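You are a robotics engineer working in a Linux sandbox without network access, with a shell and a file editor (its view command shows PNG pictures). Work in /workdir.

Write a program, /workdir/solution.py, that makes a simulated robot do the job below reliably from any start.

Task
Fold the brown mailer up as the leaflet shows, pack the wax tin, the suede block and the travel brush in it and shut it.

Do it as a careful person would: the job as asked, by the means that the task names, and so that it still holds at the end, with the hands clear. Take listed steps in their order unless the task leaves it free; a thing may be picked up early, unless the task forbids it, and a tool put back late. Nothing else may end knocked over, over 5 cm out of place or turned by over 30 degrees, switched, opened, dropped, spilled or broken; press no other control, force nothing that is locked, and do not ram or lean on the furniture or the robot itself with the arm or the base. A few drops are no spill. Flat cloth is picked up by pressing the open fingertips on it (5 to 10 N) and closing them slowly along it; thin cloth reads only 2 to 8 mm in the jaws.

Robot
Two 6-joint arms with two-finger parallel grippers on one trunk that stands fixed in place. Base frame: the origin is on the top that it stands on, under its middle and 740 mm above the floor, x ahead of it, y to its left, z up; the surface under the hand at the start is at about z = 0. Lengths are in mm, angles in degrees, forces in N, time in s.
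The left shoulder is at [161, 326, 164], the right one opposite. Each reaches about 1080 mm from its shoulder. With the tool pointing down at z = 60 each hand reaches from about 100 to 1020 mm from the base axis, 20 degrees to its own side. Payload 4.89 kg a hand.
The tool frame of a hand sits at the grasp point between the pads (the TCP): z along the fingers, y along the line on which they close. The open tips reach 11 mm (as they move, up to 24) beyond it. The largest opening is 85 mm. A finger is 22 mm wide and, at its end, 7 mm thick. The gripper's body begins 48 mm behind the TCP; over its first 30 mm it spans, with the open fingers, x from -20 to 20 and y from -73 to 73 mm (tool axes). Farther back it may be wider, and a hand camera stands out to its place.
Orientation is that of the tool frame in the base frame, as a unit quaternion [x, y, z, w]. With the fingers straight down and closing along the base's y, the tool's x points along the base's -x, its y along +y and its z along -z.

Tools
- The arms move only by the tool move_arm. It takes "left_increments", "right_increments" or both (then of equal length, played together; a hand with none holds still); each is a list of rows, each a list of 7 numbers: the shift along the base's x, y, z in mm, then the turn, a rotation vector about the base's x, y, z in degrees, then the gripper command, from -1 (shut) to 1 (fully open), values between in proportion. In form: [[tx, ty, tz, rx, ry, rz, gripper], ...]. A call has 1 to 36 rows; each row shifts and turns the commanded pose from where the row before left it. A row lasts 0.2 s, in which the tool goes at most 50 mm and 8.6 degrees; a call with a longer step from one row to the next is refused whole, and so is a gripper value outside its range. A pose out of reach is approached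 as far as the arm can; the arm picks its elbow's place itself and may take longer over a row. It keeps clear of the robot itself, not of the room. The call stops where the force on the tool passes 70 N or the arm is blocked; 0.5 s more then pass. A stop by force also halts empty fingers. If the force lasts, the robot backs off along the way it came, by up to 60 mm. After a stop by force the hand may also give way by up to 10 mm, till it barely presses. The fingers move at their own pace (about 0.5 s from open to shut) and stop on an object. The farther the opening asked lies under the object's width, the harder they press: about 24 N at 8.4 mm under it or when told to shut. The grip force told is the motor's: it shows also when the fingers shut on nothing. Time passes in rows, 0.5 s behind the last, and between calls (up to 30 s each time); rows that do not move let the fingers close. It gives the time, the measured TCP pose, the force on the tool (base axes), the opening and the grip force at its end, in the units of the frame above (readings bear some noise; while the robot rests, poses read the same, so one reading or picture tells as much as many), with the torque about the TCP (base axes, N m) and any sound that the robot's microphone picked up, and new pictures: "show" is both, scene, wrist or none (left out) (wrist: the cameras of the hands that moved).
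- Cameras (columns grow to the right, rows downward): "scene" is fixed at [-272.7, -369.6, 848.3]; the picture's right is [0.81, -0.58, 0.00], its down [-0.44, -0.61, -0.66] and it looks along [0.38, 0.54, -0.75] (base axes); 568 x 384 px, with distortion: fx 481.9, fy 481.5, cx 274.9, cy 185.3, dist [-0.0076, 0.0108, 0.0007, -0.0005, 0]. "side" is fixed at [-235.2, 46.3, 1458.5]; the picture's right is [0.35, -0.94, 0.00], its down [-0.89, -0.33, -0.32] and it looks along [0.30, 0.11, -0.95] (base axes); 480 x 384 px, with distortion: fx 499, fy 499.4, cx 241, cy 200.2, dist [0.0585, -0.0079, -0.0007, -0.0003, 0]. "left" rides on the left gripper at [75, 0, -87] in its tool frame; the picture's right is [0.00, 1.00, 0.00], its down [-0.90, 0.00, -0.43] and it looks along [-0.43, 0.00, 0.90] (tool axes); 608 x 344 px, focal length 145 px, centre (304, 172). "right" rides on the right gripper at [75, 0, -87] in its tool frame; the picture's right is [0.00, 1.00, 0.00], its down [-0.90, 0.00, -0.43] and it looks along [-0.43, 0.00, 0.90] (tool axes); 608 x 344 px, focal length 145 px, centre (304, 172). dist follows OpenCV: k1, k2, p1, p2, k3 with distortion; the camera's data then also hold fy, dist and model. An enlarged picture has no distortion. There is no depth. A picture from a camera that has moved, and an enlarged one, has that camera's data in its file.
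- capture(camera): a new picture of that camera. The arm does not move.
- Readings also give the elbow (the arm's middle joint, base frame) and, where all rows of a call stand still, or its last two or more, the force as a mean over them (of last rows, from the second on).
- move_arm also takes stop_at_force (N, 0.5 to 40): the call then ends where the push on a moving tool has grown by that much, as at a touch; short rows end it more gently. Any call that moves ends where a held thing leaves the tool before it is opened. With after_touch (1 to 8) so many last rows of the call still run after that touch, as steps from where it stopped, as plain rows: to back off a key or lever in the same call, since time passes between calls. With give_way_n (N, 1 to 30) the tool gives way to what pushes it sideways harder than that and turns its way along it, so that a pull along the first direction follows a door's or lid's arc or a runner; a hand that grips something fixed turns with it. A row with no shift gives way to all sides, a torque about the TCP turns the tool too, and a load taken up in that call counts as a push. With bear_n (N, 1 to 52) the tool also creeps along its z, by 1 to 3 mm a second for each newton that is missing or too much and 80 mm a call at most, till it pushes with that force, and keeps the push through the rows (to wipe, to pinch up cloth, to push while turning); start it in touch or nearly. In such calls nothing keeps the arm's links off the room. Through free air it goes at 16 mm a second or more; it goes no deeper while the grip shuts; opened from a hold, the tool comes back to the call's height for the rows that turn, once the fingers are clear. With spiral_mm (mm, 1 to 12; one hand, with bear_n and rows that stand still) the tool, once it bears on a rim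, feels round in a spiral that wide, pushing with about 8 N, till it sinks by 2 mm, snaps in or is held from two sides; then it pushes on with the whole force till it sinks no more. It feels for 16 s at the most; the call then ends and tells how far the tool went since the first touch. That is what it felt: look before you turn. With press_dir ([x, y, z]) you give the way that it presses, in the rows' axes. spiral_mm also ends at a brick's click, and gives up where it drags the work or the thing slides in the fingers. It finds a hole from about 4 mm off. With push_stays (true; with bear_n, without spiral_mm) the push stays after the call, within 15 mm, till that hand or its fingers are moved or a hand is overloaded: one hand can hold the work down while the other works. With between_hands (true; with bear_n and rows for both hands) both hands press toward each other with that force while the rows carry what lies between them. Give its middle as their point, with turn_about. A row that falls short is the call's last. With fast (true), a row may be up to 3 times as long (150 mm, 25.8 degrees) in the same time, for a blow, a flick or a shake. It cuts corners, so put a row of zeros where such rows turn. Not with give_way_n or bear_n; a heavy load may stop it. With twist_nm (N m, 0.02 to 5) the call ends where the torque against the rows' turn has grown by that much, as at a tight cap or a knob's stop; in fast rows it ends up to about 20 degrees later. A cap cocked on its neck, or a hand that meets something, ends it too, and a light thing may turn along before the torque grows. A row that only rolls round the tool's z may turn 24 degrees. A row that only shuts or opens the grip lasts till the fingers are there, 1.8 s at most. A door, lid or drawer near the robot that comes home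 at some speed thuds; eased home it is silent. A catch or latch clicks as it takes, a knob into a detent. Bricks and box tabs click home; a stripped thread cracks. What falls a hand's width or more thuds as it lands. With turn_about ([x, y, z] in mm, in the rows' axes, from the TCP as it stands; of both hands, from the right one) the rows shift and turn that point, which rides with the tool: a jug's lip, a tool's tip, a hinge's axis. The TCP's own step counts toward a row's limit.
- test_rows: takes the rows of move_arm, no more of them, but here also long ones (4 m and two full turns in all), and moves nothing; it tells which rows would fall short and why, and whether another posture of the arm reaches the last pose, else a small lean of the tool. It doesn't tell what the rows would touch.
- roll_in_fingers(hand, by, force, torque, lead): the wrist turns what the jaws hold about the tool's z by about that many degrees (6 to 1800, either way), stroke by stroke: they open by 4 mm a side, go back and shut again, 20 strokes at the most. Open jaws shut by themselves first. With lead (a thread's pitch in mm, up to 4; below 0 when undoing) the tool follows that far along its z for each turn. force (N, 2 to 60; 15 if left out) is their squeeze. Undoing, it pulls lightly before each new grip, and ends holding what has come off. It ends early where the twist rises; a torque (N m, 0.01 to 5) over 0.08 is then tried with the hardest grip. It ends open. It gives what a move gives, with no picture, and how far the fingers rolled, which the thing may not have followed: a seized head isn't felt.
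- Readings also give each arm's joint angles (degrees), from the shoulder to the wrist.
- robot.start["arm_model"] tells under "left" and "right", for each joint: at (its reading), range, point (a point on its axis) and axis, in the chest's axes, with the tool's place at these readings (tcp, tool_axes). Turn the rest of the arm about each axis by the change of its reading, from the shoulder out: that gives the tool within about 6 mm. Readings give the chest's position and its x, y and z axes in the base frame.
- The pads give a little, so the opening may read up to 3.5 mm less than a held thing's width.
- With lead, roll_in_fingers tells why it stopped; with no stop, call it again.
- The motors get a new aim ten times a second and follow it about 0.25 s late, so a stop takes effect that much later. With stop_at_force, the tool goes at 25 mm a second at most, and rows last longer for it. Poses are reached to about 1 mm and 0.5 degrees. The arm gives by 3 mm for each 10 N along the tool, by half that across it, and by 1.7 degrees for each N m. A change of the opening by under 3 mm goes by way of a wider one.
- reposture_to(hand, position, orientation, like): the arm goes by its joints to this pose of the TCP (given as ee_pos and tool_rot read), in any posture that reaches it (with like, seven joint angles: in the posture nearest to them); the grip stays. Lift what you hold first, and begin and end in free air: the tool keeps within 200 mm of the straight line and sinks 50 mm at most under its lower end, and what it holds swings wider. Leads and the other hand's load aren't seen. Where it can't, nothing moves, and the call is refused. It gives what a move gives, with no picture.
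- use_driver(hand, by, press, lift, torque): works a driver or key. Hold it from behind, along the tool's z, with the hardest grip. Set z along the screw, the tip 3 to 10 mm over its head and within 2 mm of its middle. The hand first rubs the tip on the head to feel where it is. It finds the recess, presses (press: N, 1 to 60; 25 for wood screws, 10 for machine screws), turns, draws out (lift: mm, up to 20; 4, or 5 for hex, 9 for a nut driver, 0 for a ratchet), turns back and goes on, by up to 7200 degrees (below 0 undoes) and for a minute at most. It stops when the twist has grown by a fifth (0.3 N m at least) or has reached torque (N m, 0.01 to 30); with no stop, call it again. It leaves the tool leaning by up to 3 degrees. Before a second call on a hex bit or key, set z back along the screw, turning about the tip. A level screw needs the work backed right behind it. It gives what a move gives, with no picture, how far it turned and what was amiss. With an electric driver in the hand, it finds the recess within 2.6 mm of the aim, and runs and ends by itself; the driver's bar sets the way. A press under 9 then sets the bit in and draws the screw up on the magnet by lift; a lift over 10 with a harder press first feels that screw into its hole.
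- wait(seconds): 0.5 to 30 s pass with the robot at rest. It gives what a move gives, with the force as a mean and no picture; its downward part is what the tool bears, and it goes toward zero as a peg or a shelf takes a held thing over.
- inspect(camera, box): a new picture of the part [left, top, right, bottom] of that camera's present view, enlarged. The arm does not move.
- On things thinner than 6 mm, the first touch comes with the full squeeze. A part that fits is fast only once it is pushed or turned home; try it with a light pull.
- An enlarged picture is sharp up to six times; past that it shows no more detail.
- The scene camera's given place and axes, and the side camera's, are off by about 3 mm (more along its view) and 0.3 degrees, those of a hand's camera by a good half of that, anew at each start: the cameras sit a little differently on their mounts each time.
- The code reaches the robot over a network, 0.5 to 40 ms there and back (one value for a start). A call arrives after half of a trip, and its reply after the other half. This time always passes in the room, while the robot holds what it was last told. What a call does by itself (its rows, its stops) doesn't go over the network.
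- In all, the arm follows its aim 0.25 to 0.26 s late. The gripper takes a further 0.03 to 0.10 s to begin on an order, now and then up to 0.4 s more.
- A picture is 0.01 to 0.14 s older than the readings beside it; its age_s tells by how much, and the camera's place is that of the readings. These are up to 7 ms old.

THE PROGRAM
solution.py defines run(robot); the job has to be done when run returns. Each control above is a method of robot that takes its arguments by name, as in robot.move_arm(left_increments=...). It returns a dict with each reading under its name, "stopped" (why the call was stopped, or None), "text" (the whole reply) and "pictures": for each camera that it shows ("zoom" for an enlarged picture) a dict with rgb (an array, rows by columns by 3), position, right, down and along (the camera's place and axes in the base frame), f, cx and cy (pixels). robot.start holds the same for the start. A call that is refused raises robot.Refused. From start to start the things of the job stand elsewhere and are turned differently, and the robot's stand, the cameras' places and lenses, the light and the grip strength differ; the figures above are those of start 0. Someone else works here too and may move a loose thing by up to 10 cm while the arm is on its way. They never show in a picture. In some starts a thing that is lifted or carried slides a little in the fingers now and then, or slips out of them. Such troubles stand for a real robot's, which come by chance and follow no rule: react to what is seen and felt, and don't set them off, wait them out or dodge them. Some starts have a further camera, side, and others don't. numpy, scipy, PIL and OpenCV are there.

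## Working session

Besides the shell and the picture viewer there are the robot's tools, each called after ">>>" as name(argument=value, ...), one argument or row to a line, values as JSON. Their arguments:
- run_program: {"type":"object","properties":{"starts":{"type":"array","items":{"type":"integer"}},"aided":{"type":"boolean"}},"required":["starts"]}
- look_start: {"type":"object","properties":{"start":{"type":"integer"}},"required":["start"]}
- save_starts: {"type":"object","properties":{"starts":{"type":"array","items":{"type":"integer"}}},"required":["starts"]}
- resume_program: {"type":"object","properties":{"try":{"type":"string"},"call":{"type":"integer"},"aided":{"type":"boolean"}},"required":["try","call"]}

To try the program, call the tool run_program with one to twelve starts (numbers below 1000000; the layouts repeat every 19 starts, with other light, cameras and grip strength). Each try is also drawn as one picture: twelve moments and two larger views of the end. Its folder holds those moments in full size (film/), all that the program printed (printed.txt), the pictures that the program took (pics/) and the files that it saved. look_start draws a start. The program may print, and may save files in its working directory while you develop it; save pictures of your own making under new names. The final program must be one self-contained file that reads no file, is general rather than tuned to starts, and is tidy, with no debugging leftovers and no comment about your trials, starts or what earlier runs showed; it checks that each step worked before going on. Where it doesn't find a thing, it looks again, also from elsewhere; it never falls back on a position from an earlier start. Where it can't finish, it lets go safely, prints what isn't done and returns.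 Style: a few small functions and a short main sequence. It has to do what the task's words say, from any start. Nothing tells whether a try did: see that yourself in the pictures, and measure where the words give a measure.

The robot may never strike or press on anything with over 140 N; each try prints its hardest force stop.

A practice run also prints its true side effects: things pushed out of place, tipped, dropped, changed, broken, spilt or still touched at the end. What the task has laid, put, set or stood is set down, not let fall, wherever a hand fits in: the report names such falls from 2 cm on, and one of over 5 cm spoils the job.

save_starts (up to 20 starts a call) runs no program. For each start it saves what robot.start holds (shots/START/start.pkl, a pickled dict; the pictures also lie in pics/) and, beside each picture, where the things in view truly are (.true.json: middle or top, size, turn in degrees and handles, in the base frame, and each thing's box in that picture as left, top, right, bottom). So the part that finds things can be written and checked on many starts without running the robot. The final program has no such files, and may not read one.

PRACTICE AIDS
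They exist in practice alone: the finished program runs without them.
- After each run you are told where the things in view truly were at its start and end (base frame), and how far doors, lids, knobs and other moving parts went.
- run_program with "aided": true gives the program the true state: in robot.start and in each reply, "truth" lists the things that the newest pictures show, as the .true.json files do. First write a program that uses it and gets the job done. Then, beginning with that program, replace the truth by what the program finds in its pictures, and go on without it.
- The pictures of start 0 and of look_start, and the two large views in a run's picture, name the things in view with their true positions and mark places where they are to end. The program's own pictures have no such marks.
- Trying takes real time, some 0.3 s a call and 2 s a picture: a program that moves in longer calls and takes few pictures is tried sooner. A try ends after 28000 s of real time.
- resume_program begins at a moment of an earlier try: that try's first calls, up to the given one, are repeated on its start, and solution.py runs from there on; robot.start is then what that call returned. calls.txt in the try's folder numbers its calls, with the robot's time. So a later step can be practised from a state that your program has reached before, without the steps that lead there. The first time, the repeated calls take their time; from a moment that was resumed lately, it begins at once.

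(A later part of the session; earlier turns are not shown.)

```bash
cd /workdir; ls; wc -l src/*.py exp/dbg.py loc/*.py; cat src/a_motion.py
```

```text
__pycache__
b.sh
exp
geo.py
loc
pics
rect.py
runs
s2.pk
shots
solution.py
src
start0
v
v.png
  139 src/a_motion.py
  166 src/c_fold.py
   71 src/d_close.py
   37 exp/dbg.py
   19 loc/base.py
   10 loc/k1.py
   49 loc/kin.py
   25 loc/o1.py
   23 loc/o2.py
   14 loc/o3.py
   16 loc/o4.py
    3 loc/o5.py
   14 loc/o6.py
    6 loc/p1.py
    4 loc/p2.py
    2 loc/p3.py
    7 loc/p4.py
   10 loc/prof.py
    5 loc/q1.py
    5 loc/q2.py
  166 loc/sim.py
    5 loc/t0.py
   12 loc/t1.py
  808 total
import re
import numpy as np
import cv2
from collections import namedtuple
from scipy.spatial.transform import Rotation

HANDS = {-1: "left", 1: "right"}
PAN_X, PAN_Y = 60.0, 420.0
CARD = 1.5


class Failed(Exception):
    """A step that could not be done."""


def vec(*values):
    return np.array(values, float)


def unit(degrees):
    return vec(np.cos(np.radians(degrees)), np.sin(np.radians(degrees)))


def spin(x=0.0, y=0.0, z=0.0):
    return Rotation.from_rotvec(np.radians([x, y, z]))


def tip_reach(opening):
    """How far the fingertips stand beyond the tool's centre point."""
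    return np.sqrt(57.5 ** 2 - (opening / 2 - 5.5) ** 2) - 33.1


def down(camera, lean_x=0.0, lean_y=0.0):
    """Fingers down, the camera toward that bearing, the wrist leaning toward +x and +y."""
    return spin(y=lean_x) * spin(x=-lean_y) * spin(z=camera) * spin(x=180)


# A waypoint: the point between the fingertips, the tool's turn, the opening, and mm per row to get there.
Way = namedtuple("Way", "tip turn opening pace", defaults=(None, None, 45.0))


class Arms:
    """Moves the hands (-1 left, 1 right) along waypoints given in a frame on the table."""

    def __init__(self, robot):
        self.robot, self.reading, self.slips = robot, robot.start, 0
        self.origin, self.axes = vec(0, 0, 0), spin()
        self.opening = {h: float(np.clip(self.read(h, "opening"), 0, 85)) for h in HANDS}
        self.aim = {h: self.measured(h) for h in HANDS}

    def read(self, hand, name):
        return np.array(self.reading[f"{HANDS[hand]}_{name}"], float)

    def measured(self, hand):
        return self.read(hand, "ee_pos"), Rotation.from_quat(self.read(hand, "tool_rot"))

    def set_frame(self, x, y, yaw):
        self.origin, self.axes = vec(x, y, self.origin[2]), spin(z=yaw)

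    def force(self, hand):
        return self.axes.inv().apply(self.read(hand, "ft_force"))

    def heard(self, sound):
        return sound in self.reading["text"]

    def stretch_way(self, hand):
        """The level direction in which that arm stretches out."""
        reach = self.aim[hand][0][:2] - [PAN_X, -hand * PAN_Y]
        bearing = np.arctan2(reach[1], reach[0]) - hand * np.arcsin(min(1, 133 / np.linalg.norm(reach)))
        return self.axes.inv().apply([np.cos(bearing), np.sin(bearing), 0])[:2]

    def local(self, pose, opening):
        tip = pose[0] + pose[1].apply([0, 0, tip_reach(max(opening, 0))])
        return Way(self.axes.inv().apply(tip - self.origin), self.axes.inv() * pose[1], opening)

    def at(self, hand):
        return self.local(self.aim[hand], self.opening[hand])

    def felt(self, hand):
        return self.local(self.measured(hand), float(np.clip(self.read(hand, "opening"), 0, 85)))

    def trust_reading(self, *hands):
        """In free air, count from where the hand really is, which cancels the arm's sag."""
        for hand in hands:
            self.aim[hand] = self.measured(hand)

    def poses(self, hand, ways):
        """One tool pose and opening for each row along the waypoints."""
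        here, out = self.at(hand), []
        for way in ways:
            way = Way(*(old if new is None else new for old, new in zip(here, way)))
            shift, turn = np.subtract(way.tip, here.tip), (way.turn * here.turn.inv()).as_rotvec()
            sweep = np.degrees(np.linalg.norm(turn))
            count = max(np.linalg.norm(shift) / way.pace, sweep / min(8.0, way.pace), 1.0)
            for part in np.linspace(0, 1, int(np.ceil(count - 1e-6)) + 1)[1:]:
                opening = here.opening + part * (way.opening - here.opening)
                tool = self.axes * Rotation.from_rotvec(part * turn) * here.turn
                tip = self.origin + self.axes.apply(here.tip + part * shift)
                out.append((tip - tool.apply([0, 0, tip_reach(max(opening, 0))]), tool, opening))
            here = way
        return out

    def move(self, paths, **options):
        """Plays each hand's waypoints together; returns why the arms stopped early, if they were asked to."""
        plans = {h: self.poses(h, ways) for h, ways in paths.items()}
        first, length = 0, max(map(len, plans.values()))
        while first < length:
            rows = {h: [] for h in plans}
            for hand, plan in plans.items():
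                for i in range(first, min(first + 36, length)):
                    place, tool, opening = plan[min(i, len(plan) - 1)]
                    rows[hand].append(self.row(hand, place, tool, opening))
            self.reading = self.robot.move_arm(**{f"{HANDS[h]}_increments": r for h, r in rows.items()}, **options)
            stop, first = self.reading["stopped"], first + 36
            if stop:
                self.trust_reading(*HANDS)
                if "left the tool" in stop:
                    first += int(re.search(r"row (\d+)", stop).group(1)) - 37
                    if self.slips < 0: raise Failed(stop)
                    self.slips += 1
                elif "stop_at_force" in options:
                    return stop
                else:
                    raise Failed(stop)
        return None

    def row(self, hand, place, tool, opening):
        """The next row for move_arm, shortened to what a row may do."""
        shift, turn = place - self.aim[hand][0], np.degrees((tool * self.aim[hand][1].inv()).as_rotvec())
        part = min(1.0, 49.9 / (np.linalg.norm(shift) + 1e-9), 8.55 / (np.linalg.norm(turn) + 1e-9))
        self.aim[hand], self.opening[hand] = (self.aim[hand][0] + part * shift, spin(*part * turn) * self.aim[hand][1]), opening
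        return [float(v) for v in (*part * shift, *part * turn, np.clip(opening / 42.5 - 1, -1, 1))]

    def go(self, hand, *ways, **options):
        return self.move({hand: ways}, **options)


def pause(seconds):
    return [Way(None)] * round(seconds / 0.2)
```

```bash
cd /workdir; cat src/c_fold.py; cat src/d_close.py; cat exp/dbg.py; cat b.sh
```

```text
HINGE_X, HINGE_Y, WALL, LID, TUCK = 83.3, 48.7, 61.7, 94.9, 56.2
FINGER = 11.0


def outward(hand):
    return 90 - 90 * hand


def lowest(turn):
    """How far a corner of the shut fingertips lies under their middle."""
    return -min(turn.apply([[x, y, 0] for x in (-FINGER, FINGER) for y in (-7, 7)])[:, 2])


def press(arms, hand, xy, turn, newtons=32.0):
    """Pins the card under the shut fingertips."""
    level = CARD + lowest(turn)
    arms.go(hand, Way(vec(*xy, level + 4), turn, 0))
    arms.trust_reading(hand)
    arms.go(hand, Way(vec(*xy, level - 1), turn, pace=2.5), Way(vec(*xy, level - newtons / 3), pace=5))
    bear(arms, hand, newtons)


def bear(arms, hand, newtons):
    """Brings a pressing hand to that force."""
    for _ in range(3):
        missing = newtons - arms.force(hand)[2]
        if abs(missing) < 5:
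            return
        arms.go(hand, Way(arms.at(hand).tip - [0, 0, missing / 3], pace=4))


def swing(hinge, out, radius, angles, back, up, pace):
    """Fingertip waypoints round a crease that lies on the table."""
    return [Way(vec(*(hinge + out * (radius * unit(a)[0] + back)), up + radius * unit(a)[1]), pace=pace) for a in angles]


def catch_edge(arms, hand, hinge, out, length, turn):
    """Creases a flat flap up by its edge with the fingers' side; returns the waypoints that get under it."""
    beside, level, hold = hinge + out * (length + FINGER + 5), lowest(turn), arms.force(-hand)[2]
    arms.go(hand, Way(vec(*beside, level + 12), turn, 0))
    # Friction digs the tips in when they slide away from the shoulder, and lifts them the other way.
    stretch, across = arms.stretch_way(hand), vec(out[1], -out[0])
    aslant = across * np.sign(across @ stretch) * np.clip(4 - 12 * out @ stretch, 0, 10)
    for deeper in (0, 0.6, 1.2):
        low = level - 1.2 - 2 * out @ stretch - deeper
        arms.go(hand, Way(vec(*(beside + aslant), level + 4)))
        arms.trust_reading(hand)
        arms.go(hand, Way(vec(*(beside + aslant), low), turn, pace=2))
        arms.go(hand, Way(vec(*(beside - (9 + deeper) * out), low), pace=3))
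        edge = (arms.felt(hand).tip[:2] - hinge) @ out - length; say(arms, 'catch', ())
        bear(arms, -hand, hold)
        arms.go(hand, *swing(hinge, out, length - 4, (0, 3, 7, 12), edge, low + 0.6, 4)); say(arms, 'lift', ())
        if arms.force(hand)[:2] @ out > 2.2:
            arms.go(hand, *swing(hinge, out, length - 3.5, range(18, 61, 7), edge, level - 0.8, 8)); say(arms, 'up')
            again = swing(hinge, out, length, range(18, 44, 5), edge - 2.5, 3 - length * unit(18)[1], 8)
            return [Way(vec(*beside, 0.75 * length)), Way(vec(*beside, 3 + level), pace=25), *again]
        arms.go(hand, Way(vec(*beside, 15)))
    raise Failed("a flap would not lift")


def chain(wall, lid, hand_angle, stretch=0.0, **rest):
    """The pinch on the tuck flap that gives the back wall and the lid's crease these angles."""
    y, z = vec(HINGE_Y, CARD / 2) + WALL * unit(wall) + (LID + stretch) * unit(wall + lid) + 28 * unit(hand_angle)
    return Way(vec(30, y, z), down(0, 0, 90 - hand_angle), **rest)


def along(way, distance, **changes):
    """The waypoint moved along its own fingers."""
    return way._replace(tip=way.tip + way.turn.apply([0, 0, distance]), **changes)


def blend(*corners, steps=4):
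    """Evenly spaced values between tuples of numbers."""
    return [np.add(a, np.subtract(b, a) * k / steps) for a, b in zip(corners, corners[1:]) for k in range(1, steps + 1)]


def grab_tuck(arms):
    hinge, out = vec(30, HINGE_Y + WALL + LID), vec(0, 1)
    press(arms, -1, (15, 135), down(180, -10, -25)); say(arms, 'press', ())
    arms.go(1, *catch_edge(arms, 1, hinge, out, TUCK, down(90)), Way(vec(30, hinge[1] + 6, 25), pace=10)); say(arms, 'tuck')
    grip = chain(0, 0, 58, opening=34)
    arms.go(1, Way(vec(30, 262, 35), pace=25), Way(vec(30, 270, 70)), along(grip, -42))
    arms.trust_reading(1)
    arms.go(1, grip._replace(pace=15), Way(None, opening=0), *pause(0.4)); say(arms, 'pinch', ())
    arms.go(-1, Way(vec(15, 135, 40)))


def fold_back_wall(arms):
    press(arms, -1, (0, -24), down(-90, -17, -15), 38); look(arms, 'press')
    ways = lambda *corners: [chain(*angles, pace=22) for angles in blend(*corners)]
    arms.go(1, *ways((0, 0, 58, 0), (25, 0, 65, 4), (60, 0, 85, 5), (100, 0, 115, 5.5))); say(arms, 'A')
    arms.go(1, *ways((100, 0, 115, 5), (60, 0, 78, 3), (20, 0, 56, 2))); say(arms, 'B')
    arms.go(1, *ways((20, 0, 56, 2), (55, -50, 58, 0), (110, -70, 75, 0), (153, -80, 90, 0))); say(arms, 'D')
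    arms.go(1, *pause(7), *ways((153, -80, 90, 0), (90, -40, 90, 0)))
    arms.go(1, Way(None, opening=40), along(arms.at(1), -45, opening=40)); say(arms, 'free')
    arms.go(-1, Way(vec(0, -24, 20)))


def fold_front_wall(arms):
    hinge, out = vec(66, -HINGE_Y), vec(0, -1)
    press(arms, -1, (-30, 28), down(-90, -18, -3), 38)
    arms.go(1, Way(vec(120, 0, 190), None, 0), Way(vec(60, -110, 90), down(-90)))
    start = catch_edge(arms, 1, vec(54, -HINGE_Y), out, 61.3, down(-90))
    arms.go(1, *start, *swing(hinge, out, 45, (*range(45, 151, 15), 155), FINGER, CARD, 12)); say(arms, 'front')
    arms.go(1, *pause(7), *swing(hinge, out, 45, (120, 90, 70), 16, 5, 25), Way(vec(66, -95, 90))); say(arms, 'free')


def hold_floor(arms, hand):
    """Pins the floor on that hand's side, from above the walls."""
    turn = down(outward(hand), 14 * hand)
    arms.go(hand, Way(vec(60 * hand, 0, 85), turn, 0))
    press(arms, hand, (42 * hand, 0), turn, 25); look(arms, 'hold')


def fold_ear(arms, hand, end):
    """Sweeps a front (-1) or back (1) ear nearly flat onto its wall, so that it springs back to square."""
    def way(out, into, z, lean_out, lean_y, swivel=0, pace=14):
        turn = down(-90 + hand * swivel, hand * lean_out, lean_y)
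        return Way(vec(hand * (HINGE_X + out), end * (HINGE_Y - into), z), turn, 0, pace)

    if end > 0:
        start = [way(66, 10, 85, 6, 0, 90, 45), way(66, -34, 14, 14, 8, 90, 30), way(33, -33, 12, 32, 10, 90, 25)]
        sweep = [way(30, 14, 12, 26, 10, 90), way(16, 29, 33, 16, 0, 45)]
    else:
        start = [way(66, -10, 85, 0, -6, 0, 45), way(64, -36, 12, 0, -6, 0, 30), way(32, -34, 10, 0, -10, 0, 25)]
        sweep = [way(29, 11, 10, 9, -11, 20), way(15, 29, 33, 12, 4)]
    sweep += [way(-8, 32, 33, 10, 2 - 8 * end), way(-19, 26, 27, 5, -16 * end)]
    look(arms, 'pre'); arms.go(hand, *start)
    arms.trust_reading(hand)
    arms.go(hand, *sweep, way(-26, 21, 12, 4, -16 * end, 0, 8), way(-27, 16, 12, 4, -16 * end, 0, 4)); say(arms, 'ear')
    arms.go(hand, *pause(2), *sweep[:1:-1], way(16, 30, 33, 12, 4), way(30, 36, 85, 8, 0, 0, 45)); say(arms, 'free')


def right_walls(arms):
    """Nudges both long walls upright again, or their ears would stand too high for the side walls."""
    front = lambda y, z, pace=45: Way(vec(58, y, z), down(-90), 0, pace)
    back = lambda y, z, pace=45: Way(vec(30, y, z), down(0, 8, 8), 0, pace)
    arms.go(1, front(-20, 85), front(-88, 85), front(-88, 42), front(-58, 42, 10), *pause(1), front(-80, 42), front(-80, 90)); say(arms, 'front')
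    arms.go(1, Way(vec(110, -30, 140)), Way(vec(120, 100, 200), down(0, 8, 8)), back(215, 200), back(215, 105), back(165, 112, 20),
            back(105, 145, 15), *pause(2)); say(arms, 'back')
    arms.go(1, back(190, 125, 25), back(195, 215), Way(vec(130, 100, 215)), Way(vec(150, 22, 130))); say(arms, 'back')


def roll_side(arms, hand):
    """Raises a side wall, rolls its inner wall over and down, and presses its tab home with the palm."""
    def fork(x, z, lean, opening, y, tilt=12, pace=15):
        middle = vec(x, z) + opening / 2 * unit(-lean)
        return Way(vec(hand * middle[0], y, middle[1]), down(-90, hand * lean, tilt), opening, pace)

    turn, over = down(outward(hand), 0, 12), down(outward(-hand), -14 * hand, -4)
    arms.move({hand: [Way(arms.at(hand).tip * [1, 1, 0] + [0, 0, 85]), Way(vec(230 * hand, 22, 85), turn, 0)],
               -hand: [Way(arms.at(-hand).tip * [1, 1, 0] + [0, 0, 85]), *pause(0.6), Way(vec(122 * hand, -8, 85), over, 0)]})
    look(arms, 'pre'); press(arms, -hand, (122 * hand, -8), over)
    catch_edge(arms, hand, vec(150 * hand, 22), vec(hand, 0), 63.3, turn)
    arms.move({hand: [Way(vec(230 * hand, 22, 50)), fork(232, 45, 12, 0, 28, pace=45)], -hand: [*pause(0.6), Way(vec(122 * hand, -8, 85))]})
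    hold_floor(arms, -hand)
    arms.go(hand, fork(228, 6, 12, 0, 28, pace=25))
    path = ((212, 8, 12, 0, 28), (175, 38, 18, 0, 20), (135, 66, 26, 0, 10), (100, 84, 34, 50, 0, 14), (72, 84, 40, 50, 0, 14),
            (50, 76, 40, 50, 0, 14), (46, 63, 25, 46, 0), (53, 38, 10, 35, 10, 0), (60, 30, 2, 30, 22, -22), (81, 24, 0, 4.5, 27, -35))
    arms.go(hand, *(fork(*p) for p in path)); say(arms, 'roll')
    arms.go(hand, fork(81, 6, 0, 4.5, 27, -35, 5))
    for z in (1, -2, -4.5, -7):
        arms.go(hand, fork(81, z, 0, 4.5, 27, -35, 3)); say(arms, 'down', ())
        if arms.heard("click") or arms.force(hand)[2] > 50:
            break
    arms.go(hand, fork(81, 14, 0, 4.5, 27, -35), fork(74, 24, 0, 20, 27, -33), fork(74, 85, 0, 20, 0, 0, 45)); say(arms, 'free')


RIM_X, RIM_Z = 83.5, 63.5


def grip_side(arms, hand):
    """Takes the double side wall between the jaws, which also squares the box to the hand."""
    turn = down(-90, 0, -15)
    arms.go(hand, Way(vec(hand * RIM_X, -30, 100), turn, 36))
    arms.trust_reading(hand)
    arms.go(hand, Way(vec(hand * RIM_X, -14, 40), turn, pace=20), Way(None, opening=0, pace=10), *pause(0.4))


def leave_side(arms, hand):
    arms.go(hand, Way(None, opening=30), along(arms.at(hand), -60, opening=30))


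def fold_wing(arms, hand):
    """Pushes a lid wing forward from behind, sweeps it over, and pinches it flat on the lid."""
    def way(x, y, z, opening, swivel, pace=14, lean=36, tilt=14):
        turn = spin(x=-tilt) * spin(z=hand * swivel) * down(outward(hand), hand * lean)
        return Way(vec(hand * x, y, z) + turn.apply([0, -hand * opening / 2, 0]), turn, opening, pace)

    arms.go(hand, way(165, 50, 135, 0, 0, 45, 20, 0), way(165, 128, 100, 0, 0, 45, 25, 0), way(118, 126, 96, 0, 0, 30, 36, 5)); say(arms, 'behind')
    arms.go(hand, way(118, 90, 104, 10, 0), way(114, 44, 112, 50, 20)); say(arms, 'push')
    arms.go(hand, way(90, 36, 114, 70, 35)); say(arms, 'sweep')
    arms.go(hand, way(56, 42, 112, 60, 35)); say(arms, 'sweep')
    arms.go(hand, way(54, 54, 110, 30, 15, 6, 42), way(56, 60, 108, 2, 0, 4, 42), *pause(0.6)); say(arms, 'pinch')
    arms.go(hand, way(56, 42, 112, 60, 20, 8), way(95, 36, 125, 70, 20), way(150, 30, 160, 50, 0, 40, 20, 0)); say(arms, 'free')


def hold_rim(arms, hand):
    """Pins the box by the top of a side wall, out of the lid's way."""
    way = lambda z, pace: Way(vec(hand * (RIM_X + 8.5), 0, z), down(outward(hand), 20 * hand), 50, pace)
    arms.go(hand, way(RIM_Z + 30, 45), way(RIM_Z + 4, 20))
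    arms.trust_reading(hand)
    arms.go(hand, way(RIM_Z - 3, 2), way(RIM_Z - 7, 3))
    bear(arms, hand, 16)


def lid_point(rise, tuck, distance):
    """Side view of a point past the tuck's crease, or before it on the lid if the distance is negative."""
    crease = vec(HINGE_Y + 6, WALL + 1) + LID * unit(180 - rise)
    return crease + distance * unit(180 - rise + (tuck if distance > 0 else 0))


def swing_lid(arms, hand):
    """Pushes the lid from behind until the wings are in the box."""
    def way(rise, lean, behind=12, pace=16):
        y, z = lid_point(rise, 0, -14) + behind * unit(90 - rise)
        return Way(vec(10 * hand, y, z), down(-90, 8 * hand, lean), 0, pace)

    arms.go(hand, Way(vec(135 * hand, 40, 150), down(-90), 0), Way(vec(125 * hand, 150, 135), down(-90, 0, 20)), way(138, 25, pace=45)); say(arms, 'behind')
    arms.go(hand, way(120, 25), way(100, 20), way(80, 15), way(60, 8, 10), way(45, 3, 8), way(30, 0, 6), *pause(2)); say(arms, 'lid')
    arms.go(hand, way(50, 5, 10), way(70, 10, 16), Way(vec(10 * hand, 35, 195), pace=30)); say(arms, 'free')


def tuck_in(arms, hand):
    """Hooks the tuck flap's edge back over the front wall, as a shoehorn, while the other hand presses the lid down."""
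    horn = lambda y, z, lean, pace=12: Way(vec(22 * hand, y, z), down(-90, 10 * hand, lean), 0, pace)
    push = lambda y, z, lean, pace=12: Way(vec(-22 * hand, y, z), down(outward(-hand), -16 * hand, lean), 0, pace)
    arms.go(hand, horn(-100, 195, 10, 45), horn(-100, 125, 20, 30), horn(-78, 122, 22)); say(arms, 'hook')
    arms.go(hand, horn(-58, 100, 18)); say(arms, 'hook')
    arms.go(hand, horn(-34, 78, 8), horn(-31, 66, 2, 6)); say(arms, 'hook')
    arms.go(hand, horn(-32, 48, -6, 6), horn(-40, 46, -10, 6)); say(arms, 'in')
    arms.go(-hand, Way(arms.at(-hand).tip + [-8 * hand, 0, 25], opening=0), Way(vec(-115 * hand, 25, 150)), push(25, 150, 15, 30)); say(arms, 'over')
    arms.go(-hand, push(18, 100, 15), push(10, 84, 15, 6)); say(arms, 'down')
    arms.go(hand, horn(-44, 66, -10, 6), horn(-66, 100, -10, 20)); say(arms, 'out')
    arms.go(-hand, push(0, RIM_Z + 4, 5, 5)); say(arms, 'shut')
    arms.go(-hand, push(0, RIM_Z - 3, 5, 2), *pause(8)); say(arms, 'shut')
    arms.go(-hand, push(0, RIM_Z + 12, 5, 3), push(0, 130, 5, 30)); say(arms, 'free')

np.set_printoptions(precision=1, suppress=True, linewidth=200)
SHORT={'front wall':'front','back wall':'back','lid':'lid','tuck flap':'tuck'}
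for _s,_n in(('left','L'),('right','R')):
    SHORT.update({_s+' front ear':'fe'+_n,_s+' back ear':'be'+_n,_s+' lid wing':'w'+_n,_s+' outer wall':'o'+_n,_s+' wall top':'t'+_n,_s+' inner wall':'i'+_n})
def log(*a):
    with open('log.txt','a') as f: print(*a,file=f)
def things(r):
    t=r.get('truth') or []
    if isinstance(t,dict): t=t.get('things',t)
    return {x['name']:x for x in t}
def truth(A,cams=('scene','side')):
    T={}
    for c in cams:
        try: T.update(things(A.robot.capture(camera=c)))
        except A.robot.Refused: pass
    return T
def say(A,tag='',cams=('scene','side')):
    T=truth(A,cams); m=T.get('brown mailer')
    o=f"{tag} t={A.reading['time']:.1f} "+(f"[{m['centre'][0]:.0f} {m['centre'][1]:.0f} {m['centre'][2]:.0f} {m['yaw']:.0f} {m['tilt']}] " if m else '')
    o+=' '.join(f"{SHORT[n[13:]]}={t['now']:.0f}" for n,t in T.items() if 'now' in t and abs(t['now'])>1.5)
    for h in HANDS:
        F=A.force(h); e=A.felt(h).tip-A.at(h).tip
        if F[2]>15 and np.linalg.norm(F[:2])<10: o+=f' |{HANDS[h][0]}{F[2]:.0f}'
        elif np.linalg.norm(F)>1.8: o+=f" |{HANDS[h][0]} F{F} e{e}"
        if 1<A.read(h,'opening')<84: o+=f" o{A.read(h,'opening')}"
    if A.reading['stopped']: o+=' STOP '+str(A.reading['stopped'])
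    for line in A.reading.get('text','').split('\n'):
        if not line.startswith(('left_','right_','chest','time','left joints','right joints','stopped')) and line.strip(): o+=' ~'+line[:120]
    log(re.sub(r' (fe|be)[RL]=(8[6-9]|9[0-5])','',o)); return T
def reframe(A,T):
    m=T['brown mailer']; A.set_frame(m['centre'][0],m['centre'][1],m['yaw'])
def come_in(A):
    A.move({h:[Way(vec(*A.at(h).tip[:2],380),None,0)] for h in HANDS})
def look(A,tag):
    T=say(A,tag)
    if 'brown mailer' in T: reframe(A,T)
#!/bin/bash
cd /workdir; cat src/[a-y]_*.py exp/dbg.py "$@" > solution.py; python3 -m py_compile solution.py
```

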